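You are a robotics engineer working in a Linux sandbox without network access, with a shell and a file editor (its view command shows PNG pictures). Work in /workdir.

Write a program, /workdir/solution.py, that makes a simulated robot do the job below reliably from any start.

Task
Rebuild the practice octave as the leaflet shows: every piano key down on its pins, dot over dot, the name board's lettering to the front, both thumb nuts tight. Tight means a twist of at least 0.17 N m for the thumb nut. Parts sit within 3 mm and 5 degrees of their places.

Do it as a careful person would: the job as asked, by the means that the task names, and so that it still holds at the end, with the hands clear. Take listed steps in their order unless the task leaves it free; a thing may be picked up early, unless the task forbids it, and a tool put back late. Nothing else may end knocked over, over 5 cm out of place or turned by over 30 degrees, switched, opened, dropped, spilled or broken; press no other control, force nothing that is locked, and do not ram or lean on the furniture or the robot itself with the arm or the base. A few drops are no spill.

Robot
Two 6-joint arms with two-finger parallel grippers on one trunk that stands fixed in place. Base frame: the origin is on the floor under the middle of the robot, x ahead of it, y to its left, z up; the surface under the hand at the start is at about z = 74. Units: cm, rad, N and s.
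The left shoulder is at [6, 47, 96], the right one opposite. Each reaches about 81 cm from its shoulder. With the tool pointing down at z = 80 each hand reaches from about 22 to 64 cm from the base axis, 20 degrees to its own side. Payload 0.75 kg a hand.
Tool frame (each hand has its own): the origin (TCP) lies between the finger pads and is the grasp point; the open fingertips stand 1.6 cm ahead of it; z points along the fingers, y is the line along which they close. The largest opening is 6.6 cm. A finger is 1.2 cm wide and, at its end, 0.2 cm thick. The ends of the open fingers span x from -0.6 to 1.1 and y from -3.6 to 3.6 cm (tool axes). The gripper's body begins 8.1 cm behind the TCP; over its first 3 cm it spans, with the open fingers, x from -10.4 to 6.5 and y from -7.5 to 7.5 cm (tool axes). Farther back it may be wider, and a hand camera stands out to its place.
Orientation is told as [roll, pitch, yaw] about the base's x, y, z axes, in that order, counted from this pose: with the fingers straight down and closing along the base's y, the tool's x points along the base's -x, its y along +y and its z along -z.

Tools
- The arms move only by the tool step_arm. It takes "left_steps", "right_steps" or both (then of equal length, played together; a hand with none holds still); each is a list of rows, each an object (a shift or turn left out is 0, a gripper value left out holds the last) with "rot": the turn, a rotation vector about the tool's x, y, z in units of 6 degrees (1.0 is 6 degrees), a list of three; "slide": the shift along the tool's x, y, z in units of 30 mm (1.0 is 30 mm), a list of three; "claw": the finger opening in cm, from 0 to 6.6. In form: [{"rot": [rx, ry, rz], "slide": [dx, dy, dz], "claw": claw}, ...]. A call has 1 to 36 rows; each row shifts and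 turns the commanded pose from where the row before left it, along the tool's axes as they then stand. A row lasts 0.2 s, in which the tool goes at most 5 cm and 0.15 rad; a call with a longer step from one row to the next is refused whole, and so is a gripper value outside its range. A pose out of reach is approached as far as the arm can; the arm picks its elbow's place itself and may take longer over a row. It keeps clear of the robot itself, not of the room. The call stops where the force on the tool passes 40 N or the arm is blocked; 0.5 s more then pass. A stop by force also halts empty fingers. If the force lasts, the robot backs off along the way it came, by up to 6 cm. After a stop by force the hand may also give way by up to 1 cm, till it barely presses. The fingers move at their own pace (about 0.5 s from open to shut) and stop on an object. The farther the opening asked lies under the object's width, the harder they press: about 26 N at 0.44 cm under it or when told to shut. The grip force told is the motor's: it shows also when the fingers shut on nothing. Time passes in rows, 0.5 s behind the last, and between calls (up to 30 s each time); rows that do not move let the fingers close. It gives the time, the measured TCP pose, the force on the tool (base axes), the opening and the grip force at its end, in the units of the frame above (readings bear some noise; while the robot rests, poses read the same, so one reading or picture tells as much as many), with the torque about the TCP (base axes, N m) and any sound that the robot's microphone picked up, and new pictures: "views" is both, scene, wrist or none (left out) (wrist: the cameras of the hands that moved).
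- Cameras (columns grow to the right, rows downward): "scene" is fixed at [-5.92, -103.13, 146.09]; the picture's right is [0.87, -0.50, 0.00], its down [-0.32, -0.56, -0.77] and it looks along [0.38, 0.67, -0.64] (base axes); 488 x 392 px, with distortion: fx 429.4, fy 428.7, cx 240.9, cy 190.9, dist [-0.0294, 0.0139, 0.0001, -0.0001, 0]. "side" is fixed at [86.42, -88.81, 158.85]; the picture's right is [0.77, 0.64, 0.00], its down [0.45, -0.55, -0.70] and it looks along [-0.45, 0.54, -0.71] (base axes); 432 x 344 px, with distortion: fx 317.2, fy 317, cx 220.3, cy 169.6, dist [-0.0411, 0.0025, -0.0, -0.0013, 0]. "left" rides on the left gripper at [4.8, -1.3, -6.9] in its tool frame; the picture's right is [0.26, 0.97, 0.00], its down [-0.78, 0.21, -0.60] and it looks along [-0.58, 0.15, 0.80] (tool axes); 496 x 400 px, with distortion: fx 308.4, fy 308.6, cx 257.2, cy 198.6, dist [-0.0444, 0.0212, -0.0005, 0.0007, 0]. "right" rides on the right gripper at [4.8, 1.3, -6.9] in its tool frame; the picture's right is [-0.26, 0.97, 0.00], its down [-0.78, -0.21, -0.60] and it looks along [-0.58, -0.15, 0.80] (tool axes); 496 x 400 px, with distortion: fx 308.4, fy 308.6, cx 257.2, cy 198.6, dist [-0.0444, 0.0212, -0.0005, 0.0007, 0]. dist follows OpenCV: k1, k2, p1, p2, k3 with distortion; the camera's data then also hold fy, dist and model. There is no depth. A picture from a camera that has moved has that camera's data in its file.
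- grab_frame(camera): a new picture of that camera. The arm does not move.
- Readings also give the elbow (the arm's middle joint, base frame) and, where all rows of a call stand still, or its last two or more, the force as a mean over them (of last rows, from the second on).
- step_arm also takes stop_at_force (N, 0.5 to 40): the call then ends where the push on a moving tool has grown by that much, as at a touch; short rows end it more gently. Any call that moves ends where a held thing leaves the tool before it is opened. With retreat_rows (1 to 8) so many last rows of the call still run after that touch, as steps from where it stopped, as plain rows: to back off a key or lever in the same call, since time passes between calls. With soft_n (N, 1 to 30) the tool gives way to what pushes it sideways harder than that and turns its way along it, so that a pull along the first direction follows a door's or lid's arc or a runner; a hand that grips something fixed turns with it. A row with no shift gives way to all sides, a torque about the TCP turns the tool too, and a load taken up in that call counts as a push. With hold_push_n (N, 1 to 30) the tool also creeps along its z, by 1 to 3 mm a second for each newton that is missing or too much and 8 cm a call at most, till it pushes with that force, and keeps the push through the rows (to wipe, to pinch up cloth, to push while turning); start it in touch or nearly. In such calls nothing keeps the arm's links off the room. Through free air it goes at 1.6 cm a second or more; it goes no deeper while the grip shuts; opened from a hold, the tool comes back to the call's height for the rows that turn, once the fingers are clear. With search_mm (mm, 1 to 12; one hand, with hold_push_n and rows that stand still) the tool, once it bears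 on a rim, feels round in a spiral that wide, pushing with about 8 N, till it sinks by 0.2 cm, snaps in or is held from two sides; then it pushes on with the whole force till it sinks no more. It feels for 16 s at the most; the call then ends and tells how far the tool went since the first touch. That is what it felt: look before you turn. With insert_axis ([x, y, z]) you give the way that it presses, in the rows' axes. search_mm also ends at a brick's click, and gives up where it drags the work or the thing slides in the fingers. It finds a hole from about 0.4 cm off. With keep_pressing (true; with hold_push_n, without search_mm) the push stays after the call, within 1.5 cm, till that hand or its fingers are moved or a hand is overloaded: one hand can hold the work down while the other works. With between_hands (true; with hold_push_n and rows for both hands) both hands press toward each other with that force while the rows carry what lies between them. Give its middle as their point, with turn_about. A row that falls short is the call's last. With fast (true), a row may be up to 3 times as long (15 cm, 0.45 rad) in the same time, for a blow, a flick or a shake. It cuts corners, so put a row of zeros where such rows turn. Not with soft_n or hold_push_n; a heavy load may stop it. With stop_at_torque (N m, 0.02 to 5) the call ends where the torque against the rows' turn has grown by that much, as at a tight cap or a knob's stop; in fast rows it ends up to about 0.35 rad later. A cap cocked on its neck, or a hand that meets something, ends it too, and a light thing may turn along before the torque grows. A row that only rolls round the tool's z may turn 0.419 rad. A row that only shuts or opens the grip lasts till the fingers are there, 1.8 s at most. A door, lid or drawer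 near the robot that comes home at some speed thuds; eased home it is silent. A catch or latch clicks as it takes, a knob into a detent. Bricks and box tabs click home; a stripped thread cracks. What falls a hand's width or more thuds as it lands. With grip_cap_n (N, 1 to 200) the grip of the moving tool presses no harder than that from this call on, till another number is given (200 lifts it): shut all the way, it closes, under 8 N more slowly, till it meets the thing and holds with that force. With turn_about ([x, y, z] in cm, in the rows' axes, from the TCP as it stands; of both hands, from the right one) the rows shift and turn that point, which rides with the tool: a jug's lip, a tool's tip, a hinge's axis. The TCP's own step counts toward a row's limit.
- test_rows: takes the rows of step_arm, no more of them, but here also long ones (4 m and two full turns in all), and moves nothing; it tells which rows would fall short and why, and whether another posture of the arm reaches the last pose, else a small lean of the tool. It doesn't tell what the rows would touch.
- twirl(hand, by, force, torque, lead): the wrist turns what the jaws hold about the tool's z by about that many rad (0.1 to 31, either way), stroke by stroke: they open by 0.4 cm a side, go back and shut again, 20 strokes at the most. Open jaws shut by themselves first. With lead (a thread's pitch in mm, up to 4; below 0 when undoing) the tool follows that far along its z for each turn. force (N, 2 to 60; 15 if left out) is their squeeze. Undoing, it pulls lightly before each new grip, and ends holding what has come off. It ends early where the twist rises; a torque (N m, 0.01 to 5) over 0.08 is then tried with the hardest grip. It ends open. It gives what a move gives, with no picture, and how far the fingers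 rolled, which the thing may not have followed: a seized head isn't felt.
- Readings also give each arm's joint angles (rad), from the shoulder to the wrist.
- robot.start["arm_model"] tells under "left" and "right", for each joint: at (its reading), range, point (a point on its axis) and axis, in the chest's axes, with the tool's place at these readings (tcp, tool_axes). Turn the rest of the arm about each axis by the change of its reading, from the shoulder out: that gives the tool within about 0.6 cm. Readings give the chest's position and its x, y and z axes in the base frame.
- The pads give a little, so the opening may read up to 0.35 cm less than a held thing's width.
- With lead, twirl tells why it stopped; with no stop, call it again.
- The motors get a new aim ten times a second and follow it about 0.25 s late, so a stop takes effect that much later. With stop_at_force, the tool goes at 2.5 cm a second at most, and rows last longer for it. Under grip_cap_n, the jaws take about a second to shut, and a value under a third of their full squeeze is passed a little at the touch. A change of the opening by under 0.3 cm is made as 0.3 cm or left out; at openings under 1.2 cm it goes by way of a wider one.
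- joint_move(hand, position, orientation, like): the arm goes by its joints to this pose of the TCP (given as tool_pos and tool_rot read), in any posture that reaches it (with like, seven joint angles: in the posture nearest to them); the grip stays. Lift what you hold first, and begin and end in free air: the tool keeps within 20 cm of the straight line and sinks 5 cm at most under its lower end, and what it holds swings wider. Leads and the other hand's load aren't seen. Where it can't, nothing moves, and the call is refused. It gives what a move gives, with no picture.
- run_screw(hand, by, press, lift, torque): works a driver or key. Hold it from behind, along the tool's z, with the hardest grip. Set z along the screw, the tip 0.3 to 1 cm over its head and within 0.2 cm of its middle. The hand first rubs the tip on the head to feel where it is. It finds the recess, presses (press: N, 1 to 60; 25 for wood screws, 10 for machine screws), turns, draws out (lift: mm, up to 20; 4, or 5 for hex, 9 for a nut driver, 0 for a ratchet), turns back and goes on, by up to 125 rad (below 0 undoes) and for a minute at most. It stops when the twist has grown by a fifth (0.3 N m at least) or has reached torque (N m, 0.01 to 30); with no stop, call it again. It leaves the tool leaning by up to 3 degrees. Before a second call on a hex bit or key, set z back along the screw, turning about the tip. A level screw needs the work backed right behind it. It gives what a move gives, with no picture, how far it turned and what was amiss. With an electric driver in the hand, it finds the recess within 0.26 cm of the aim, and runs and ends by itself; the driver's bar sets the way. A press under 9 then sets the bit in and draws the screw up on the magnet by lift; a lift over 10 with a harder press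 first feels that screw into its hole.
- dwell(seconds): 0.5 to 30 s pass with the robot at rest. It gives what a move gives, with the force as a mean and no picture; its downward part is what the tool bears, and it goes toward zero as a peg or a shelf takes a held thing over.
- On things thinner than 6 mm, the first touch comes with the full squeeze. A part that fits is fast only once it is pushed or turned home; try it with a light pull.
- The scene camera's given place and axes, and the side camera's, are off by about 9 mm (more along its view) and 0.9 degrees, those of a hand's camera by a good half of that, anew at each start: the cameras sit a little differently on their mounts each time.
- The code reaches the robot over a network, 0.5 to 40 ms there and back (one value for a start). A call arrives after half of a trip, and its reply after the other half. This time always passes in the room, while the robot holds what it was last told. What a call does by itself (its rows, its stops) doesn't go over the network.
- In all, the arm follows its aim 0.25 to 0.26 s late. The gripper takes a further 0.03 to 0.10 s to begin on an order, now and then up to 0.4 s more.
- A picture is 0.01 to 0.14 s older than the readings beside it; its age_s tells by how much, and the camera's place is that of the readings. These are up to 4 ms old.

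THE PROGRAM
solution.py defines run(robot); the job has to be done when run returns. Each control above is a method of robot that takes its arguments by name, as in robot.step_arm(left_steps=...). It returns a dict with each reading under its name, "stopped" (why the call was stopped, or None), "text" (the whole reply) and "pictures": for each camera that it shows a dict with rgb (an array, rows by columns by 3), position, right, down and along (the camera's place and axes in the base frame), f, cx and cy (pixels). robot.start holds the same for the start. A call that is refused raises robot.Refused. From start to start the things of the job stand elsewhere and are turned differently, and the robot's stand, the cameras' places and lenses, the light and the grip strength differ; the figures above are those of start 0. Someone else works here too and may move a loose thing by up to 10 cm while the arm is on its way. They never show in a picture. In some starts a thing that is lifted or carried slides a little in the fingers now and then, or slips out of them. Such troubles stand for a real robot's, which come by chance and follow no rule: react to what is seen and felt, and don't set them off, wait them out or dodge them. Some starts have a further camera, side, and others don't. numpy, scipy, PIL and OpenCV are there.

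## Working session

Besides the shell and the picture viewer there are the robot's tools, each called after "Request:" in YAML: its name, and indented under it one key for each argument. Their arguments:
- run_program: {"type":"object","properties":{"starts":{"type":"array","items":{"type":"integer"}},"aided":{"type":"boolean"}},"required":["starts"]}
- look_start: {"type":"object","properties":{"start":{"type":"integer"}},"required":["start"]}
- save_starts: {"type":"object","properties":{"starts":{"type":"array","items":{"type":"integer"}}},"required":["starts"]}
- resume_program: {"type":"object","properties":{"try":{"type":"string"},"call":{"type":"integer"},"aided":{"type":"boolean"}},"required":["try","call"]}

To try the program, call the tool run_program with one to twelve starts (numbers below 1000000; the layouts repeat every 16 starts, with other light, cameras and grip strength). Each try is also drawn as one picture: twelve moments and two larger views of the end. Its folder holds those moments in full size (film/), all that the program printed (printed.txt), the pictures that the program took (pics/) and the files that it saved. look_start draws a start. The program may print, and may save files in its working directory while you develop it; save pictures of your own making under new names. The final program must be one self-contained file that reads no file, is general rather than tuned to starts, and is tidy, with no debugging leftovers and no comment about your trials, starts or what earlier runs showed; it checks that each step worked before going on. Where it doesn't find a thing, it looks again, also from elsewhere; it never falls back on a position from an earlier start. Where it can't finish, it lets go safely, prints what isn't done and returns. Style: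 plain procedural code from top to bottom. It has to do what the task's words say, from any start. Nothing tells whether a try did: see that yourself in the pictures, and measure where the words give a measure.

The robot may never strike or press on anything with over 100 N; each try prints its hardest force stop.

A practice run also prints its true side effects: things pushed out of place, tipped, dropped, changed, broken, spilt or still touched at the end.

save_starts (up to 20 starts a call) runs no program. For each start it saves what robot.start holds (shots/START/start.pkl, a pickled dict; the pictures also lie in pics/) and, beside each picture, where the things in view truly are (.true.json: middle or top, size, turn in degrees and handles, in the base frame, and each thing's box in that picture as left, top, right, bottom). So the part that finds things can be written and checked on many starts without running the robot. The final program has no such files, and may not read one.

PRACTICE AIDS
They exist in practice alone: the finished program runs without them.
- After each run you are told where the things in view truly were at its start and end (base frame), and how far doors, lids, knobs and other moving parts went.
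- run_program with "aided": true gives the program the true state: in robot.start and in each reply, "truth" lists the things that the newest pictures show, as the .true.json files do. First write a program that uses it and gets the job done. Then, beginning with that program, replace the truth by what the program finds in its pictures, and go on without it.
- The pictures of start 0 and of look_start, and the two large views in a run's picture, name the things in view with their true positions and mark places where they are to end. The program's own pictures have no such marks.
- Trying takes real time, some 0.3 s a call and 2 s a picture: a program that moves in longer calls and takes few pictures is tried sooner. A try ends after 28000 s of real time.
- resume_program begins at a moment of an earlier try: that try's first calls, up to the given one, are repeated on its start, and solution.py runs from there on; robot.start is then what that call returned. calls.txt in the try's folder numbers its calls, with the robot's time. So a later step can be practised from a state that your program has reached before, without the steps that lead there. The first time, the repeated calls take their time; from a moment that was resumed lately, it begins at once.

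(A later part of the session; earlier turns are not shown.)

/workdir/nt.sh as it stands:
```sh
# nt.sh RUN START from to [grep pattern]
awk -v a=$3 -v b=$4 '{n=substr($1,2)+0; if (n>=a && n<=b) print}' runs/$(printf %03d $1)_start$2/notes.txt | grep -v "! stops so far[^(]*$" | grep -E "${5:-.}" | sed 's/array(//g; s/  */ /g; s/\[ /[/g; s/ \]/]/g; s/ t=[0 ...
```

Request:
run_program:
  starts: [80,81,82,83,84,85,86,87]

```text
start 80: the program ran to its end; ended at 1716 s after 846 calls; force stops 0; side effects: none; picture: runs/024_start80/film.png
truly, at the start (base frame, cm): red dot piano key middle [34.3, -47.0, 74.9], turned -85.0 degrees; orange dot piano key middle [37.2, 6.7, 74.9], turned -91.0 degrees; yellow dot piano key middle [32.8, -57.8, 74.9], turned -92.0 degrees; green dot piano key middle [33.0, -7.0, 74.9], turned -89.0 degrees; teal dot piano key middle [33.5, 16.4, 74.9], turned -92.0 degrees; blue dot piano key middle [33.9, -71.8, 74.9], turned -61.0 degrees; purple dot piano key middle [29.0, 0.6, 74.9], turned -91.0 degrees; pink dot piano key middle [34.5, -52.0, 74.9], turned -90.0 degrees; black piano key middle [36.6, 11.0, 75.5], turned -90.0 degrees; black piano key middle [34.4, -3.2, 75.5], turned -90.0 degrees; black piano key middle [34.1, -39.8, 75.5], turned -89.0 degrees; black piano key middle [36.0, -62.2, 75.5], turned -90.0 degrees; black piano key middle [34.1, 22.9, 75.5], turned -80.0 degrees; cheek block middle [54.9, -34.6, 76.2], turned 14.0 degrees; cheek block middle [62.0, -51.5, 76.2], turned 170.0 degrees; front strip middle [58.0, -2.3, 75.1], turned -88.0 degrees
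truly, at the end (base frame, cm): red dot piano key middle [36.2, -16.9, 77.8], turned -89.0 degrees; orange dot piano key middle [36.3, -19.2, 77.8], turned -90.0 degrees; yellow dot piano key middle [36.3, -21.6, 77.8], turned -90.0 degrees; green dot piano key middle [36.4, -23.9, 77.8], turned -90.0 degrees; teal dot piano key middle [36.4, -26.3, 77.8], turned -90.0 degrees; blue dot piano key middle [36.3, -28.6, 77.8], turned -90.0 degrees; purple dot piano key middle [36.3, -31.0, 77.8], turned -90.0 degrees; pink dot piano key middle [36.3, -33.3, 77.8], turned -89.0 degrees; black piano key middle [38.6, -20.6, 78.4], turned -90.0 degrees; black piano key middle [38.7, -24.8, 78.4], turned -89.0 degrees; black piano key middle [38.6, -27.5, 78.4], turned -90.0 degrees; black piano key middle [38.6, -30.1, 78.4], turned -89.0 degrees; black piano key middle [38.5, -17.8, 78.4], turned -90.0 degrees; cheek block middle [29.2, -14.4, 77.9], turned -90.0 degrees; cheek block middle [29.3, -35.9, 77.9], turned -90.0 degrees; front strip middle [22.5, -25.1, 76.8], turned 90.0 degrees
The octave is rebuilt and both thumb nuts are tight.

start 81: the program ran to its end; ended at 933 s after 501 calls; force stops 0; side effects: none; picture: runs/024_start81/film.png
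truly, at the start (base frame, cm): red dot piano key middle [34.9, -36.5, 74.9], turned -86.0 degrees; orange dot piano key middle [37.0, 16.3, 74.9], turned -90.0 degrees; yellow dot piano key middle [38.2, -47.7, 74.9], turned -82.0 degrees; green dot piano key middle [40.9, -0.1, 74.9], turned -91.0 degrees; teal dot piano key middle [35.6, 28.2, 74.9], turned -90.0 degrees; blue dot piano key middle [42.1, -61.2, 74.9], turned -91.0 degrees; purple dot piano key middle [36.6, 11.8, 74.9], turned -87.0 degrees; pink dot piano key middle [38.1, -41.7, 74.9], turned -92.0 degrees; black piano key middle [37.5, 23.3, 75.5], turned -83.0 degrees; black piano key middle [38.6, 6.0, 75.5], turned -89.0 degrees; black piano key middle [41.9, -31.7, 75.5], turned -89.0 degrees; black piano key middle [44.7, -54.6, 75.5], turned 89.0 degrees; black piano key middle [36.4, 33.2, 75.5], turned -84.0 degrees; cheek block middle [67.6, 6.4, 76.2], turned 163.0 degrees; cheek block middle [58.3, -28.8, 76.2], turned 161.0 degrees; front strip middle [56.0, 17.0, 75.1], turned -91.0 degrees
truly, at the end (base frame, cm): red dot piano key middle [37.7, -7.9, 77.8], turned -91.0 degrees; orange dot piano key middle [37.7, -10.2, 77.8], turned -91.0 degrees; yellow dot piano key middle [37.8, -12.5, 77.8], turned -91.0 degrees; green dot piano key middle [37.7, -14.9, 77.8], turned -91.0 degrees; teal dot piano key middle [37.6, -17.2, 77.8], turned -91.0 degrees; blue dot piano key middle [37.6, -19.6, 77.8], turned -91.0 degrees; purple dot piano key middle [37.6, -21.9, 77.8], turned -91.0 degrees; pink dot piano key middle [37.6, -24.3, 77.8], turned -91.0 degrees; black piano key middle [40.0, -11.6, 78.4], turned -90.0 degrees; black piano key middle [40.1, -15.7, 78.4],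 turned -91.0 degrees; black piano key middle [40.0, -18.4, 78.4], turned -90.0 degrees; black piano key middle [40.0, -21.2, 78.4], turned -91.0 degrees; black piano key middle [40.1, -8.8, 78.4], turned -90.0 degrees; cheek block middle [68.3, 5.2, 76.2], turned 156.0 degrees; cheek block middle [58.3, -28.8, 76.2], turned 161.0 degrees; front strip middle [56.0, 17.0, 75.1], turned -91.0 degrees
Setback: the hand met something.
Setback: the hand met something.
Setback: the hand met something.
Setback: there is no free way for the hand.
Setback: there is no free way for the hand.
Setback: there is no free way for the hand.
Setback: the hand met something.
Setback: the hands cannot get at the cheek block.
Setback: the hands cannot get at the cheek block.
Setback: the hands cannot get at the cheek block.
Setback: the hands cannot get at the cheek block.
Not done: cheek block, cheek block, front strip, name board, rail, thumb nut, thumb nut.

start 82: the program ran to its end; ended at 1224 s after 679 calls; force stops 0; side effects: none; picture: runs/024_start82/film.png
truly, at the start (base frame, cm): red dot piano key middle [34.1, -37.5, 74.9], turned -93.0 degrees; orange dot piano key middle [36.7, 17.9, 74.9], turned -93.0 degrees; yellow dot piano key middle [43.2, -46.2, 74.9], turned -89.0 degrees; green dot piano key middle [38.0, 1.5, 74.9], turned -84.0 degrees; teal dot piano key middle [39.2, 26.7, 74.9], turned -87.0 degrees; blue dot piano key middle [38.0, -57.5, 74.9], turned -90.0 degrees; purple dot piano key middle [37.4, 11.8, 74.9], turned -91.0 degrees; pink dot piano key middle [35.9, -42.0, 74.9], turned -91.0 degrees; black piano key middle [37.3, 21.9, 75.5], turned -90.0 degrees; black piano key middle [39.4, 6.8, 75.5], turned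 -90.0 degrees; black piano key middle [36.5, -33.3, 75.5], turned -90.0 degrees; black piano key middle [32.3, -51.0, 75.5], turned -90.0 degrees; black piano key middle [32.9, 34.9, 75.5], turned -94.0 degrees; cheek block middle [61.7, -20.7, 76.2], turned -158.0 degrees; cheek block middle [60.3, -4.4, 76.2], turned 35.0 degrees; front strip middle [68.1, 25.9, 75.1], turned 69.0 degrees
truly, at the end (base frame, cm): red dot piano key middle [37.9, -7.8, 77.8], turned -91.0 degrees; orange dot piano key middle [37.9, -10.1, 77.8], turned -91.0 degrees; yellow dot piano key middle [37.9, -12.5, 77.8], turned -91.0 degrees; green dot piano key middle [37.9, -14.8, 77.8], turned -91.0 degrees; teal dot piano key middle [37.9, -17.2, 77.8], turned -91.0 degrees; blue dot piano key middle [37.8, -19.5, 77.8], turned -91.0 degrees; purple dot piano key middle [37.7, -21.9, 77.8], turned -91.0 degrees; pink dot piano key middle [37.7, -24.2, 77.8], turned -91.0 degrees; black piano key middle [40.1, -11.6, 78.4], turned -90.0 degrees; black piano key middle [40.1, -15.7, 78.4], turned -91.0 degrees; black piano key middle [40.1, -18.4, 78.4], turned -91.0 degrees; black piano key middle [40.1, -21.1, 78.4], turned -91.0 degrees; black piano key middle [40.2, -8.8, 78.4], turned -91.0 degrees; cheek block middle [30.7, -26.7, 77.9], turned -91.0 degrees; cheek block middle [30.9, -5.2, 77.9], turned -91.0 degrees; front strip middle [23.4, -15.8, 76.8], turned 86.0 degrees
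Setback: the front strip is not all the way down.
Setback: the front strip is not where it was.
Setback: the front strip lies under fitted parts.
Setback: the front strip lies under fitted parts.
Setback: the front strip lies under fitted parts.
Setback: the front strip lies under fitted parts.
Setback: the front strip lies under fitted parts.
Setback: the front strip lies under fitted parts.
Setback: the front strip lies under fitted parts.
Setback: the front strip lies under fitted parts.
Setback: the front strip lies under fitted parts.
Not done: front strip, name board, rail, thumb nut, thumb nut.

start 83: the program ran to its end; ended at 1750 s after 852 calls; force stops 0; side effects: none; picture: runs/024_start83/film.png
truly, at the start (base frame, cm): red dot piano key middle [37.3, -35.9, 74.9], turned -86.0 degrees; orange dot piano key middle [41.6, 16.7, 74.9], turned -90.0 degrees; yellow dot piano key middle [40.7, -46.3, 74.9], turned -85.0 degrees; green dot piano key middle [41.1, 1.2, 74.9], turned -91.0 degrees; teal dot piano key middle [43.6, 27.3, 74.9], turned -96.0 degrees; blue dot piano key middle [46.2, -57.6, 74.9], turned -92.0 degrees; purple dot piano key middle [35.4, 11.7, 74.9], turned -94.0 degrees; pink dot piano key middle [35.1, -40.7, 74.9], turned -90.0 degrees; black piano key middle [39.3, 22.3, 75.5], turned -88.0 degrees; black piano key middle [45.2, 5.9, 75.5], turned -94.0 degrees; black piano key middle [39.0, -30.6, 75.5], turned -95.0 degrees; black piano key middle [38.0, -51.8, 75.5], turned -95.0 degrees; black piano key middle [44.1, 36.0, 75.5], turned -79.0 degrees; cheek block middle [61.6, -8.2, 76.2], turned 85.0 degrees; cheek block middle [61.5, -24.8, 76.2], turned 78.0 degrees; front strip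 middle [68.3, 20.4, 75.1], turned -64.0 degrees
truly, at the end (base frame, cm): red dot piano key middle [38.2, -8.6, 77.8], turned -91.0 degrees; orange dot piano key middle [38.2, -11.0, 77.8], turned -91.0 degrees; yellow dot piano key middle [38.1, -13.3, 77.8], turned -91.0 degrees; green dot piano key middle [38.2, -15.7, 77.8], turned -91.0 degrees; teal dot piano key middle [38.2, -18.0, 77.8], turned -91.0 degrees; blue dot piano key middle [38.1, -20.3, 77.8], turned -91.0 degrees; purple dot piano key middle [38.0, -22.7, 77.8], turned -91.0 degrees; pink dot piano key middle [38.0, -25.1, 77.8], turned -91.0 degrees; black piano key middle [40.5, -12.4, 78.4], turned -91.0 degrees; black piano key middle [40.4, -16.6, 78.4], turned -91.0 degrees; black piano key middle [40.4, -19.2, 78.4], turned -91.0 degrees; black piano key middle [40.3, -21.9, 78.4], turned -91.0 degrees; black piano key middle [40.5, -9.6, 78.4], turned -91.0 degrees; cheek block middle [31.2, -6.0, 77.9], turned -90.0 degrees; cheek block middle [31.0, -27.5, 77.9], turned -91.0 degrees; front strip middle [24.4, -16.7, 76.8], turned 89.0 degrees
Setback: the cheek block slipped out of the hand.
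The octave is rebuilt and both thumb nuts are tight.

start 84: the program ran to its end; ended at 3268 s after 1484 calls; force stops 0; side effects: none; picture: runs/024_start84/film.png
truly, at the start (base frame, cm): red dot piano key middle [36.6, -25.3, 74.9], turned -90.0 degrees; orange dot piano key middle [39.3, 27.3, 74.9], turned -89.0 degrees; yellow dot piano key middle [40.0, -36.8, 74.9], turned -93.0 degrees; green dot piano key middle [34.8, 12.0, 74.9], turned -94.0 degrees; teal dot piano key middle [38.4, 38.0, 74.9], turned -91.0 degrees; blue dot piano key middle [37.6, -49.1, 74.9], turned -80.0 degrees; purple dot piano key middle [33.8, 21.0, 74.9], turned -87.0 degrees; pink dot piano key middle [34.8, -30.8, 74.9], turned -92.0 degrees; black piano key middle [38.5, 33.2, 75.5], turned -97.0 degrees; black piano key middle [39.4, 16.8, 75.5], turned -90.0 degrees; black piano key middle [33.4, -20.9, 75.5], turned -88.0 degrees; black piano key middle [31.4, -42.6, 75.5], turned -92.0 degrees; black piano key middle [38.8, 45.7, 75.5], turned 98.0 degrees; cheek block middle [63.6, 0.6, 76.2], turned 47.0 degrees; cheek block middle [61.8, -14.8, 76.2], turned -4.0 degrees; front strip middle [58.3, 22.7, 75.1], turned -93.0 degrees
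truly, at the end (base frame, cm): red dot piano key middle [37.1, 4.5, 77.8], turned -90.0 degrees; orange dot piano key middle [37.1, 2.1, 77.8], turned -90.0 degrees; yellow dot piano key middle [37.1, -0.2, 77.8], turned -90.0 degrees; green dot piano key middle [37.2, -2.5, 77.8], turned -90.0 degrees; teal dot piano key middle [37.2, -4.9, 77.8], turned -90.0 degrees; blue dot piano key middle [37.1, -7.2, 77.8], turned -90.0 degrees; purple dot piano key middle [37.1, -9.6, 77.8], turned -90.0 degrees; pink dot piano key middle [37.1, -12.0, 77.8], turned -90.0 degrees; black piano key middle [39.3, 0.7, 78.4], turned -89.0 degrees; black piano key middle [39.4, -3.4, 78.4], turned -90.0 degrees; black piano key middle [39.4, -6.0, 78.4], turned -90.0 degrees; black piano key middle [39.5, -8.7, 78.4], turned -90.0 degrees; black piano key middle [39.3, 3.6, 78.4], turned -90.0 degrees; cheek block middle [30.0, 7.0, 77.9], turned -90.0 degrees; cheek block middle [30.1, -14.5, 77.9], turned -90.0 degrees; front strip middle [19.5, 10.8, 5.1], turned -104.0 degrees
Setback: the front strip has slid in the hand.
Setback: the front strip has slid in the hand.
Setback: the front strip has slid in the hand.
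Setback: the front strip has slid in the hand.
Setback: the front strip is not all the way down.
Setback: the front strip is not where it was.
Setback: the front strip is not in sight.
Setback: the front strip is not in sight.
Setback: the front strip is not in sight.
Setback: the front strip is not in sight.
Setback: the front strip is not in sight.
Setback: the front strip is not in sight.
Setback: the front strip is not in sight.
Setback: the front strip is not in sight.
Setback: the front strip is not in sight.
Setback: the front strip is not in sight.
Not done: front strip.

start 85: the program ran to its end; ended at 1722 s after 818 calls; force stops 0; side effects: none; picture: runs/024_start85/film.png
truly, at the start (base frame, cm): red dot piano key middle [38.8, -35.6, 74.9], turned -88.0 degrees; orange dot piano key middle [39.6, 15.7, 74.9], turned -90.0 degrees; yellow dot piano key middle [37.4, -46.0, 74.9], turned -88.0 degrees; green dot piano key middle [39.4, 2.4, 74.9], turned -86.0 degrees; teal dot piano key middle [35.9, 27.5, 74.9], turned -96.0 degrees; blue dot piano key middle [34.8, -55.8, 74.9], turned -89.0 degrees; purple dot piano key middle [38.0, 11.8, 74.9], turned -90.0 degrees; pink dot piano key middle [37.5, -40.7, 74.9], turned -90.0 degrees; black piano key middle [38.4, 21.4, 75.5], turned -84.0 degrees; black piano key middle [41.0, 6.7, 75.5], turned -89.0 degrees; black piano key middle [47.8, -30.2, 75.5], turned -87.0 degrees; black piano key middle [39.4, -51.4, 75.5], turned -87.0 degrees; black piano key middle [46.6, 35.0, 75.5], turned -83.0 degrees; cheek block middle [62.6, -6.4, 76.2], turned -151.0 degrees; cheek block middle [63.6, -21.1, 76.2], turned 48.0 degrees; front strip middle [55.6, 17.3, 75.1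], turned -86.0 degrees
truly, at the end (base frame, cm): red dot piano key middle [37.3, -8.1, 77.8], turned -91.0 degrees; orange dot piano key middle [37.2, -10.4, 77.8], turned -91.0 degrees; yellow dot piano key middle [37.2, -12.8, 77.8], turned -91.0 degrees; green dot piano key middle [37.2, -15.1, 77.8], turned -91.0 degrees; teal dot piano key middle [37.2, -17.5, 77.8], turned -91.0 degrees; blue dot piano key middle [37.0, -19.8, 77.8], turned -91.0 degrees; purple dot piano key middle [37.0, -22.1, 77.8], turned -91.0 degrees; pink dot piano key middle [37.0, -24.5, 77.8], turned -91.0 degrees; black piano key middle [39.5, -11.9, 78.4], turned -91.0 degrees; black piano key middle [39.5, -16.0, 78.4], turned -91.0 degrees; black piano key middle [39.4, -18.7, 78.4], turned -91.0 degrees; black piano key middle [39.4, -21.4, 78.4], turned -91.0 degrees; black piano key middle [39.7, -9.1, 78.4], turned -91.0 degrees; cheek block middle [30.3, -5.5, 77.9], turned -91.0 degrees; cheek block middle [29.9, -26.9, 77.9], turned -91.0 degrees; front strip middle [23.3, -16.0, 76.8], turned -91.0 degrees
The octave is rebuilt and both thumb nuts are tight.

start 86: the program ran to its end; ended at 1693 s after 812 calls; force stops 0; side effects: none; picture: runs/024_start86/film.png
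truly, at the start (base frame, cm): red dot piano key middle [34.6, -36.8, 74.9], turned -96.0 degrees; orange dot piano key middle [37.4, 18.1, 74.9], turned -89.0 degrees; yellow dot piano key middle [37.2, -48.2, 74.9], turned -91.0 degrees; green dot piano key middle [36.5, 0.9, 74.9], turned -91.0 degrees; teal dot piano key middle [38.0, 27.5, 74.9], turned -90.0 degrees; blue dot piano key middle [39.5, -57.3, 74.9], turned -94.0 degrees; purple dot piano key middle [41.1, 11.0, 74.9], turned -88.0 degrees; pink dot piano key middle [35.8, -42.3, 74.9], turned -91.0 degrees; black piano key middle [38.7, 23.0, 75.5], turned -91.0 degrees; black piano key middle [39.2, 5.7, 75.5], turned -83.0 degrees; black piano key middle [44.6, -30.0, 75.5], turned -89.0 degrees; black piano key middle [39.5, -52.0, 75.5], turned -91.0 degrees; black piano key middle [50.8, 32.6, 75.5], turned -96.0 degrees; cheek block middle [62.0, -9.3, 76.2], turned 22.0 degrees; cheek block middle [67.5, -51.8, 76.2], turned -80.0 degrees; front strip middle [32.8, 39.3, 75.1], turned 179.0 degrees
truly, at the end (base frame, cm): red dot piano key middle [37.8, -8.1, 77.8], turned -91.0 degrees; orange dot piano key middle [37.7, -10.4, 77.8], turned -91.0 degrees; yellow dot piano key middle [37.6, -12.8, 77.8], turned -91.0 degrees; green dot piano key middle [37.7, -15.1, 77.8], turned -92.0 degrees; teal dot piano key middle [37.5, -17.5, 77.8], turned -91.0 degrees; blue dot piano key middle [37.4, -19.8, 77.8], turned -91.0 degrees; purple dot piano key middle [37.3, -22.2, 77.8], turned -91.0 degrees; pink dot piano key middle [37.3, -24.5, 77.8], turned -91.0 degrees; black piano key middle [39.9, -11.9, 78.4], turned -92.0 degrees; black piano key middle [39.9, -16.0, 78.4],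 turned -91.0 degrees; black piano key middle [39.8, -18.7, 78.4], turned -91.0 degrees; black piano key middle [39.8, -21.4, 78.4], turned -91.0 degrees; black piano key middle [40.1, -9.1, 78.4], turned -91.0 degrees; cheek block middle [30.8, -5.3, 77.9], turned -92.0 degrees; cheek block middle [30.2, -26.8, 77.9], turned -91.0 degrees; front strip middle [23.8, -15.9, 76.8], turned -92.0 degrees
The octave is rebuilt and both thumb nuts are tight.

start 87: the program ran to its end; ended at 1788 s after 867 calls; force stops 0; side effects: none; picture: runs/024_start87/film.png
truly, at the start (base frame, cm): red dot piano key middle [38.0, -36.5, 74.9], turned -90.0 degrees; orange dot piano key middle [35.1, 17.9, 74.9], turned -92.0 degrees; yellow dot piano key middle [39.3, -47.9, 74.9], turned -87.0 degrees; green dot piano key middle [34.2, 2.8, 74.9], turned -91.0 degrees; teal dot piano key middle [37.9, 26.4, 74.9], turned -90.0 degrees; blue dot piano key middle [37.8, -61.7, 74.9], turned -102.0 degrees; purple dot piano key middle [34.7, 11.7, 74.9], turned -95.0 degrees; pink dot piano key middle [38.3, -41.1, 74.9], turned -88.0 degrees; black piano key middle [39.4, 22.2, 75.5], turned -90.0 degrees; black piano key middle [39.4, 6.8, 75.5], turned -90.0 degrees; black piano key middle [37.3, -30.9, 75.5], turned -89.0 degrees; black piano key middle [41.6, -53.6, 75.5], turned -91.0 degrees; black piano key middle [31.7, 36.2, 75.5], turned -86.0 degrees; cheek block middle [61.1, -3.9, 76.2], turned 135.0 degrees; cheek block middle [67.6, -30.5, 76.2], turned 0.0 degrees; front strip middle [55.0, 17.1, 75.1], turned -92.0 degrees
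truly, at the end (base frame, cm): red dot piano key middle [38.0, -8.7, 77.8], turned -91.0 degrees; orange dot piano key middle [38.0, -11.1, 77.8], turned -90.0 degrees; yellow dot piano key middle [38.0, -13.4, 77.8], turned -91.0 degrees; green dot piano key middle [38.0, -15.8, 77.8], turned -91.0 degrees; teal dot piano key middle [38.0, -18.1, 77.8], turned -91.0 degrees; blue dot piano key middle [37.9, -20.5, 77.8], turned -90.0 degrees; purple dot piano key middle [37.9, -22.8, 77.8], turned -90.0 degrees; pink dot piano key middle [37.8, -25.2, 77.8], turned -91.0 degrees; black piano key middle [40.3, -12.5, 78.4], turned -91.0 degrees; black piano key middle [40.3, -16.7, 78.4], turned -90.0 degrees; black piano key middle [40.3, -19.3, 78.4], turned -91.0 degrees; black piano key middle [40.2, -22.0, 78.4], turned -91.0 degrees; black piano key middle [40.3, -9.7, 78.4], turned -90.0 degrees; cheek block middle [31.0, -6.2, 77.9], turned -91.0 degrees; cheek block middle [30.8, -27.6, 77.9], turned -91.0 degrees; front strip middle [24.1, -16.7, 76.8], turned -91.0 degrees
Setback: the red key has slid in the hand.
Setback: the orange key has slid in the hand.
The octave is rebuilt and both thumb nuts are tight.
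```

```bash
cd /workdir; grep -n "== front" runs/024_start82/notes.txt | head -3; W=170 ./nt.sh 24 82 560 680 | grep -v checkpoint | sed -n '/== front/,$p' | head -60
```

```text
308:[552 t=999] == front strip left 5.03 0 0.3 True
316:[568 t=1028] == front strip right 0.0 0 0 False
391:[663 t=1182] == front strip right 0.0 0 0 False
[568] == front strip right 0.0 0 0 False
[571] sight front strip right 0.52 0.51 143.0 [-0.364 0.112 0. 0. 0. 0.002] [0.056 -0.045 -0.044 0.001 0.001 0.]
[574] sight front strip right 0.49 0.39 183.0 [-0.297 0.058 0. 0. 0. 0.] [0.026 -0.008 -0.012 0. 0. 0.]
[579] gripped 0.99 [-0.025 0.093 0.053 0.001 0.003 -0.001]
[581] inspect 0.62 0.4 166.0 0.38 86.0 [-0. 0.011 0.046 0.003 0.001 -0.003] [0.05 0.007 -0.03 0. -0. 0.001]
[585] inspect 0.62 0.31 166.0 0.55 628.0 [0.001 0.009 0.014 0. -0.001 -0.002] [0.087 -0.092 0.106 -0.002 0.004 0.003]
[586] helper 0.54 0.24 57.0 0.59 493.0 [-0.012 -0.005 0.103 0. -0.003 0.] [-0.026 0.064 0.117 -0.002 0.001 0.001]
[589] inspect 0.5 0.29 162.0 0.52 530.0 [0.002 -0.003 -0.015 -0. -0.004 -0.002] [0.107 -0.096 0.127 -0.002 0.005 0.001]
[591] inspect 0.48 0.34 166.0 0.47 637.0 [0.001 -0.001 -0.001 -0. -0.001 -0.002] [0.16 -0.087 0.117 -0.001 -0.002 0.005]
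[592] helper 0.55 0.0 43.0 0.64 532.0 [0.042 -0.002 0.024 0. 0.009 0.001] [0.026 0.09 0.059 -0. -0.001 0.002]
[592] hover [0.031 0.068 2.011 -0.008 -0.001 -0.005] -1.5
[593] down [0.022 -0.043 0.96 -0.001 -0.003 -0.002] [-1.7, 0.1, -1.0]
[594] down [0.029 0.034 0.889 0.004 -0.004 -0.003] [-4.7, -6.3, 12.6]
[594] threaded [0.029 0.034 0.889 0.004 -0.004 -0.003] [-4.7, -6.3, 12.6]
[596] inspect 0.47 0.3 166.0 0.52 607.0 [0.003 0.004 -0.02 0. -0.006 -0.001] [0.064 -0.055 0.086 -0. 0.003 0.]
[597] helper 0.52 0.04 45.0 0.63 552.0 [-0.072 -0.004 0.057 0. -0.001 -0.] [0.021 0.092 0.064 -0.001 0. 0.002]
[599] inspect 0.47 0.3 166.0 0.5 613.0 [0.003 -0.002 -0.015 0.001 -0.005 -0.002] [0.06 -0.081 0.114 -0.002 0.002 0.003]
[600] helper 0.47 0.14 44.0 0.63 556.0 [-0.046 -0.001 0.017 0. 0.005 0.] [0.03 0.092 0.036 -0.001 -0. 0.002]
[600] hover [-0.047 -0.062 1.889 -0.002 0.003 -0.007] -1.6
[601] down [-0.13 -0.089 0.948 -0. 0.002 -0.001] [1.1, -0.5, 1.1]
[602] down [-0.086 0.051 0.836 0.003 0.002 0.001] [-9.0, -12.9, 12.6]
[602] threaded [-0.086 0.051 0.836 0.003 0.002 0.001] [-9.0, -12.9, 12.6]
[604] inspect 0.46 0.26 166.0 0.44 662.0 [0.003 0.009 -0.018 -0.001 -0.006 -0.002] [0.101 -0.051 0.137 -0.001 0.002 0.002]
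[605] helper 0.58 0.09 41.0 0.62 535.0 [-0.086 -0.006 0.093 0. -0.001 -0.] [0.037 0.086 0. -0.001 -0. 0.002]
[607] inspect 0.39 0.06 168.0 0.44 686.0 [0.002 -0.007 -0.008 -0. -0.003 -0.002] [0.09 -0.103 0.135 -0.003 0.001 0.005]
[608] helper 0.57 0.3 46.0 0.62 532.0 [0.043 -0.003 0.051 0. 0.004 0.] [0.03 0.087 0.014 -0.001 0. 0.002]
[608] hover [0.163 0.054 1.87 -0.005 -0. -0.004] -0.3
[609] down [-0.034 -0.058 1.009 -0.001 -0.001 -0.001] [0.5, 0.1, -1.0]
[610] down [0.065 0.155 0.926 0.009 -0.007 -0.] [-4.8, -6.6, 9.6]
[610] threaded [0.165 0.155 0.926 0.009 -0.007 -0.] [-4.8, -6.6, 9.6]
[612] inspect 0.39 0.07 177.0 0.41 693.0 [0.002 -0.002 -0.018 0.002 -0.004 -0.002] [0.112 -0.071 0.154 -0.002 -0.001 0.005]
[613] helper 0.54 0.28 42.0 0.61 517.0 [-0.067 -0.003 0.046 0. 0.006 0.] [0.022 0.09 0.028 -0.001 0. 0.001]
[616] inspect 0.44 0.02 178.0 0.44 649.0 [0. 0. -0.01 0.002 -0.001 -0.002] [0.079 -0.062 0.115 0. 0.002 0.001]
[617] helper 0.41 0.24 47.0 0.63 545.0 [0.236 -0. -0.005 0. 0.001 -0.] [0.009 0.095 0.041 -0. 0.001 0.002]
[618] hover [-0.139 -0.091 1.94 -0.002 0.002 -0.002] -3.6
[619] down [-0.176 0.019 1.028 0.003 0.002 -0.002] [-0.9, -3.1, -1.3]
[620] down [-0.098 0.254 0.948 0.009 -0.004 -0.001] [-7.1, -10.3, 11.4]
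[620] threaded [-0.198 0.254 0.948 0.009 -0.004 -0.001] [-7.1, -10.3, 11.4]
[622] inspect 0.47 0.29 174.0 0.46 608.0 [0.002 0.001 -0.016 0.001 -0.005 -0.004] [0.115 -0.09 0.12 -0.003 -0.001 0.005]
[623] helper 0.54 0.13 47.0 0.63 534.0 [-0.025 -0.002 0.032 0. 0.004 0.] [0.001 0.094 0.067 -0. 0.001 0.001]
[625] inspect 0.46 0.29 177.0 0.46 654.0 [0.003 -0.003 -0.019 0.001 -0.005 -0.003] [0.073 -0.048 0.115 -0. 0.001 0.001]
[626] helper 0.59 0.12 44.0 0.62 535.0 [-0.295 -0.002 0.022 0. 0.009 0.001] [-0.001 0.091 0.067 -0. 0.001 0.001]
[627] hover [0.06 0.184 1.846 0.002 -0.003 -0.003] 0.5
[628] down [-0.026 -0.079 1.026 -0.001 -0.001 -0.001] [-2.2, -5.5, -0.5]
[629] down [-0.013 0.097 0.873 0.004 -0.001 0.001] [-4.7, -7.4, 17.8]
[629] threaded [-0.013 0.217 0.873 0.004 -0.001 0.001] [-4.7, -7.4, 17.8]
[631] inspect 0.42 0.0 179.0 0.43 634.0 [0. 0.009 0.005 -0. -0. -0.001] [0.096 -0.08 0.116 -0.003 0.001 0.003]
[632] helper 0.44 0.11 46.0 0.61 535.0 [-0.015 -0.005 0.067 0. -0.007 -0.001] [-0.006 0.07 0.046 -0.001 0.001 0.002]
[634] inspect 0.42 0.03 184.0 0.44 665.0 [0. -0.005 0.005 0.001 -0. -0.003] [0.071 -0.073 0.13 -0.003 0.001 0.002]
[635] helper 0.5 0.14 43.0 0.61 546.0 [0.026 -0. 0.002 0. 0.002 0.] [0.001 0.073 0.046 -0.001 -0. 0.002]
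[635] hover [0.04 -0.076 1.837 0.002 0.001 -0.002] -0.9
[636] down [-0.037 -0.02 0.927 -0.001 0.003 0.001] [2.1, 2.5, -1.2]
[637] down [-0.028 0.065 0.784 0.007 0. 0.001] [-3.4, -4.3, 10.2]
[637] threaded [-0.028 -0.055 0.784 0.007 0. 0.001] [-3.4, -4.3, 10.2]
[639] inspect 0.43 0.28 182.0 0.44 670.0 [0.001 0.012 0.006 -0.001 -0.001 -0.001] [0.098 -0.063 0.16 -0.003 0.001 0.002]
[640] helper 0.5 0.15 45.0 0.6 529.0 [-0.145 -0.006 0.103 0. -0.006 -0.] [-0.009 0.083 0.032 -0.001 0. 0.002]
[643] inspect 0.44 0.05 174.0 0.44 579.0 [0. -0.01 0.015 0.001 -0.001 -0.001] [0.141 -0.05 -0.038 0. -0.004 0.003]
[644] helper 0.53 0.19 46.0 0.59 509.0 [-0.088 0.004 -0.062 -0. 0.018 0.001] [0.03 0.109 0.033 -0. -0.001 -0.]
[645] hover [0.23 0.007 1.827 -0.001 -0.001 -0.001] -1.8
[646] down [-0.067 -0.065 1.006 -0. -0. 0.001] [0.0, 0.8, 1.1]
```

```bash
cd /workdir && W=170 ./nt.sh 24 84 400 760 | grep -v checkpoint | sed -n '/== front/,$p' | head -90
```

```text
[483] == front strip left 0.0 0 0 False
[486] sight front strip left 0.4 0.41 142.0 [0.152 0.253 0. 0. -0. 0.004] [0.007 -0.01 0.007 -0. 0. 0.]
[488] sight front strip left 0.45 0.43 179.0 [0.031 0.097 0. -0. 0. 0.004] [0.001 -0.005 0.003 0. -0. -0.]
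[490] gripped 1.01 [0.015 0.094 0.216 -0.002 -0.002 0.001]
[492] inspect 0.55 0.39 126.0 0.0 0.0 [0.002 0.019 0.022 -0.001 -0.003 -0.002] [0.019 0.002 0.015 -0. 0. 0.]
[495] inspect 0.51 0.38 124.0 0.48 893.0 [0. 0.006 0.01 -0. -0.001 0.] [-0.093 -0.08 -0.169 -0. 0.002 -0.002]
[496] helper 0.54 0.57 51.0 0.61 537.0 [-0.229 -0.005 0.094 0. 0.009 0.001] [-0.151 0.026 0.151 -0. -0.002 -0.]
[499] inspect 0.5 0.24 125.0 0.41 836.0 [0.002 -0.001 0.009 0. -0.005 0.] [-0.073 -0.062 -0.171 0.001 0.002 -0.003]
[501] inspect 0.49 0.36 124.0 0.4 741.0 [0.002 0. 0.004 0. -0.003 -0.] [-0.062 -0.096 -0.13 -0.001 0. 0.]
[502] GUESSES 5 0.17 0.27
[502] helper 0.37 0.3 23.0 0.63 583.0 [-0.906 -0.001 0.018 0. 0.009 0.001] [-0.215 0.064 0.161 -0. 0.001 -0.002]
[503] hover [-0.069 -0.045 1.941 -0.003 -0.002 0.002] -0.4
[504] down [-0.032 -0.017 1.138 0.004 0.001 0.003] [-3.1, 9.0, -1.0]
[505] down [-0.015 -0.1 0.854 -0.004 -0.002 0.] [0.4, -1.1, 1.5]
[506] down [0.018 -0.193 0.854 -0.009 -0.004 0.] [-2.0, 3.0, 4.2]
[506] threaded [0.018 -0.193 0.854 -0.009 -0.004 0.] [-2.0, 3.0, 4.2]
[508] inspect 0.46 0.02 123.0 0.44 715.0 [-0. -0.003 -0.006 0.001 -0.001 0.004] [-0.107 -0.061 -0.163 0.001 0.001 -0.]
[509] helper 0.45 0.22 52.0 0.62 617.0 [-0.32 0. -0.013 0. -0.011 -0.001] [-0.196 0.088 0.141 0. -0.001 -0.001]
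[511] inspect 0.45 0.01 125.0 0.43 674.0 [0. -0. -0.003 0.001 -0. 0.001] [-0.116 -0.078 -0.157 -0.001 0.001 -0.]
[512] helper 0.46 0.33 30.0 0.61 657.0 [-0.428 0.001 -0.021 -0. 0.003 0.] [-0.223 0.066 0.159 -0. 0.001 -0.002]
[514] hover [0.075 -0.017 1.925 -0.001 -0.003 -0.003] -1.6
[515] down [-0.022 0.007 0.932 -0.001 0.002 -0.001] [0.9, -0.6, -0.4]
[516] down [0.039 -0.134 0.832 -0.005 -0.002 -0.001] [-1.9, 5.9, 0.5]
[517] down [0.052 -0.19 0.839 -0.008 -0.002 -0.001] [-3.6, 6.9, 0.9]
[517] threaded [0.052 -0.19 0.839 -0.008 -0.002 -0.001] [-3.6, 6.9, 0.9]
[519] inspect 0.43 0.01 123.0 0.43 691.0 [-0. -0.001 -0.001 0.001 -0.001 0.003] [0.016 -0.078 -0.119 0.001 -0.002 0.001]
[520] helper 0.54 0.32 54.0 0.61 635.0 [-0.169 -0.006 0.087 0. -0.002 -0.] [-0.171 0.046 0.163 -0.001 0. -0.002]
[520] slip [2.158 -0.011 0.022 -0.002 -0.008 -0.005]
[520] SETBACK the front strip has slid in the hand
[524] inspect 0.37 0.0 123.0 0.36 95.0 [-0. -0.011 -0.007 0.001 0. -0.] [-0.226 -0.03 -0.037 0.004 -0.001 -0.002]
[527] set down [0.094 -0.099 0.153 -0.005 -0.003 0.001] -0.7
[529] == front strip left 0.0 0 0 False
[531] sight front strip left 0.43 0.02 143.0 [0.011 0.167 -0. -0. 0. -0.003] [-0.087 0.058 -0.001 -0.001 -0.001 0.001]
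[533] sight front strip left 0.42 0.02 179.0 [0.032 0.025 -0. 0. 0. 0.003] [-0.067 0.002 -0.058 0. -0.001 -0.]
[536] gripped 1.01 [0.005 0.022 -0.055 0.002 0.001 -0.002]
[538] inspect 0.49 0.0 129.0 0.27 121.0 [-0. 0.011 -0.017 0.001 -0.001 -0.001] [-0.101 0.018 -0.035 0.003 0.001 -0.002]
[541] inspect 0.46 0.01 127.0 0.42 876.0 [0. 0. -0.006 -0.001 -0.001 0.002] [-0.099 -0.058 -0.158 0. 0. 0.]
[542] helper 0.44 0.31 57.0 0.62 512.0 [-0.768 -0.002 0.032 0. 0.004 0.] [-0.129 0.03 0.152 -0.001 -0.001 -0.]
[545] inspect 0.46 0.01 129.0 0.4 744.0 [-0. 0.002 -0.012 -0.001 -0.001 0.001] [-0.106 -0.051 -0.188 0.002 0.004 -0.]
[547] inspect 0.47 0.0 127.0 0.41 785.0 [0. 0. -0.01 -0. -0.001 0.001] [-0.095 -0.043 -0.173 0.003 -0.001 0.002]
[548] helper 0.41 0.19 20.0 0.63 615.0 [0.278 0.001 -0.02 -0. -0.002 -0.] [-0.196 0.055 0.13 0. 0.001 -0.002]
[549] hover [-0.044 -0.002 2.042 -0.002 0.001 0.002] -0.8
[550] down [0.025 0.006 1.165 0.002 0. -0.] [-1.8, 2.8, -1.4]
[551] down [0.066 -0.105 0.845 -0.005 -0.002 0.002] [-0.9, 2.8, 0.4]
[552] down [0.092 -0.179 0.836 -0.007 -0.004 -0.] [-2.1, 3.4, 4.1]
[552] threaded [0.092 -0.179 0.836 -0.007 -0.004 -0.] [-2.1, 3.4, 4.1]
[554] inspect 0.46 0.0 127.0 0.4 738.0 [-0. 0.004 -0.002 0. -0.001 0.002] [-0.034 -0.015 -0.137 0.004 0.005 -0.001]
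[555] helper 0.41 0.23 48.0 0.63 573.0 [-0.431 -0.002 0.031 0. -0.002 0.] [-0.187 0.058 0.133 0.001 0. -0.002]
[557] inspect 0.46 0.0 127.0 0.44 745.0 [0. -0. -0.007 0. -0. 0.001] [-0.013 -0.015 -0.133 0.003 0.005 -0.001]
[558] GUESSES 5 0.17 0.28
[558] helper 0.33 0.38 21.0 0.62 627.0 [2.066 -0.002 0.034 0. 0.003 0.] [-0.206 0.058 0.11 0.001 0. -0.002]
[559] hover [-0.035 0.024 2.005 0.003 0.001 -0.] -0.6
[560] down [-0.04 0.019 0.912 -0.003 -0.002 0.] [0.7, -4.7, -1.6]
[561] down [-0.04 -0.171 0.881 -0.007 -0.004 0.] [-1.0, -3.0, 4.8]
[561] threaded [-0.04 -0.171 0.881 -0.007 -0.004 0.] [-1.0, -3.0, 4.8]
[563] inspect 0.43 0.01 136.0 0.39 648.0 [-0. 0.002 -0.005 0.001 -0.001 0.002] [-0.08 -0.105 -0.113 0.001 0.008 -0.008]
[564] helper 0.36 0.31 20.0 0.6 503.0 [-0.251 -0.001 0.012 0. 0.001 0.] [-0.185 0.062 0.099 0.001 0. -0.002]
[567] inspect 0.43 0.01 137.0 0.41 642.0 [-0. 0.002 -0.006 0.001 -0.001 0.002] [-0.059 -0.101 -0.126 0. 0.007 -0.007]
[568] helper 0.39 0.23 26.0 0.6 520.0 [-0.553 0.001 -0.013 -0. 0.002 0.] [-0.197 0.067 0.1 0.001 0.001 -0.001]
[570] hover [0.165 0.001 1.837 0. -0.002 0.001] -1.2
[571] down [-0.069 0.143 0.938 0.004 0.002 0.002] [0.0, -2.1, -0.5]
[572] down [-0.076 -0.08 0.911 -0.001 -0. 0.] [-3.7, 5.6, 0.9]
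[573] down [-0.056 -0.164 0.824 -0.006 -0.001 -0.] [-0.3, 0.4, 5.4]
[573] threaded [0.044 -0.164 0.824 -0.006 -0.001 -0.] [-0.3, 0.4, 5.4]
[575] inspect 0.43 0.0 137.0 0.42 715.0 [-0. 0.004 -0.004 0.001 -0.001 0.002] [0.018 -0.033 -0.112 0.002 0.003 -0.001]
[576] helper 0.35 0.26 21.0 0.61 555.0 [-0.315 -0.003 0.038 0. 0.002 0.] [-0.189 0.066 0.097 0.001 -0.001 -0.002]
[578] inspect 0.43 0.01 136.0 0.45 713.0 [-0. -0.004 -0. 0.001 -0. 0.002] [0.048 0.014 -0.155 0.002 0.001 0.002]
[579] helper 0.38 0.13 21.0 0.61 586.0 [-0.135 0.001 -0.018 -0. -0.006 -0.] [-0.192 0.061 0.087 0. -0.001 -0.002]
[580] hover [-0.08 0.036 1.858 0.003 0.001 0.001] -1.6
[581] down [0.014 0.04 0.999 0.002 0.001 0.001] [-1.1, 0.4, -1.0]
[582] down [0.004 -0.089 0.952 -0.002 -0.001 -0.] [-4.3, 12.4, 0.2]
[583] down [0.016 -0.122 0.916 -0.007 -0.004 -0.001] [-3.6, 9.3, 2.6]
[583] threaded [-0.084 -0.122 0.916 -0.007 -0.004 -0.001] [-3.6, 9.3, 2.6]
[585] inspect 0.44 0.01 135.0 0.46 724.0 [-0. 0.003 -0.005 0.001 -0. 0.002] [0.045 0.023 -0.136 0.004 0.001 0.002]
[586] helper 0.41 0.26 34.0 0.62 572.0 [-0.514 -0.001 0.004 0. 0. 0.] [-0.18 0.06 0.102 0. -0.001 -0.002]
[588] inspect 0.44 0.0 136.0 0.46 774.0 [-0. 0.001 -0.005 0.001 -0. 0.001] [0.058 0.011 -0.152 0.004 0.001 0.002]
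[589] GUESSES 5 0.18 0.26
[589] helper 0.38 0.28 21.0 0.62 616.0 [1.881 -0. 0. 0. 0. 0.] [-0.197 0.068 0.098 0.001 -0. -0.002]
[592] hover [-0.007 0.154 1.846 0.002 0. -0.001] -2.5
[593] down [-0.021 -0.04 0.927 -0.001 -0. -0.001] [2.5, -10.8, 0.3]
[594] down [-0.007 -0.096 0.893 -0.007 -0.002 -0.003] [-3.4, 11.5, 0.1]
[595] down [0.004 -0.332 0.883 -0.013 -0.004 -0.002] [2.7, -9.5, 8.1]
[595] threaded [0.004 -0.212 0.883 -0.013 -0.004 -0.002] [2.7, -9.5, 8.1]
[597] inspect 0.45 0.0 138.0 0.38 665.0 [-0. 0.005 0.004 0.001 -0. 0.003] [-0.058 -0.096 -0.05 0.001 0.004 -0.006]
[598] helper 0.48 0.23 43.0 0.59 500.0 [-0.604 -0.005 0.07 0. -0.005 0.] [-0.103 0.05 0.118 0. -0.002 -0.002]
[600] inspect 0.43 0.01 137.0 0.38 637.0 [0. -0.01 0.01 0.001 0.001 0.002] [-0.045 -0.079 -0.053 0.001 0.004 -0.004]
[601] helper 0.42 0.39 30.0 0.61 537.0 [-0.274 0.002 -0.029 -0. -0.001 0.] [-0.123 0.056 0.142 0. -0.002 -0.002]
[602] hover [-0.063 -0.151 1.987 -0.001 0. 0.002] -1.0
[603] down [-0.104 0.191 0.855 0.006 0.003 -0.004] [-0.2, 0.1, -0.9]
[604] down [-0.041 -0.049 0.811 -0.005 0. -0.005] [-3.4, 10.6, -0.1]
```

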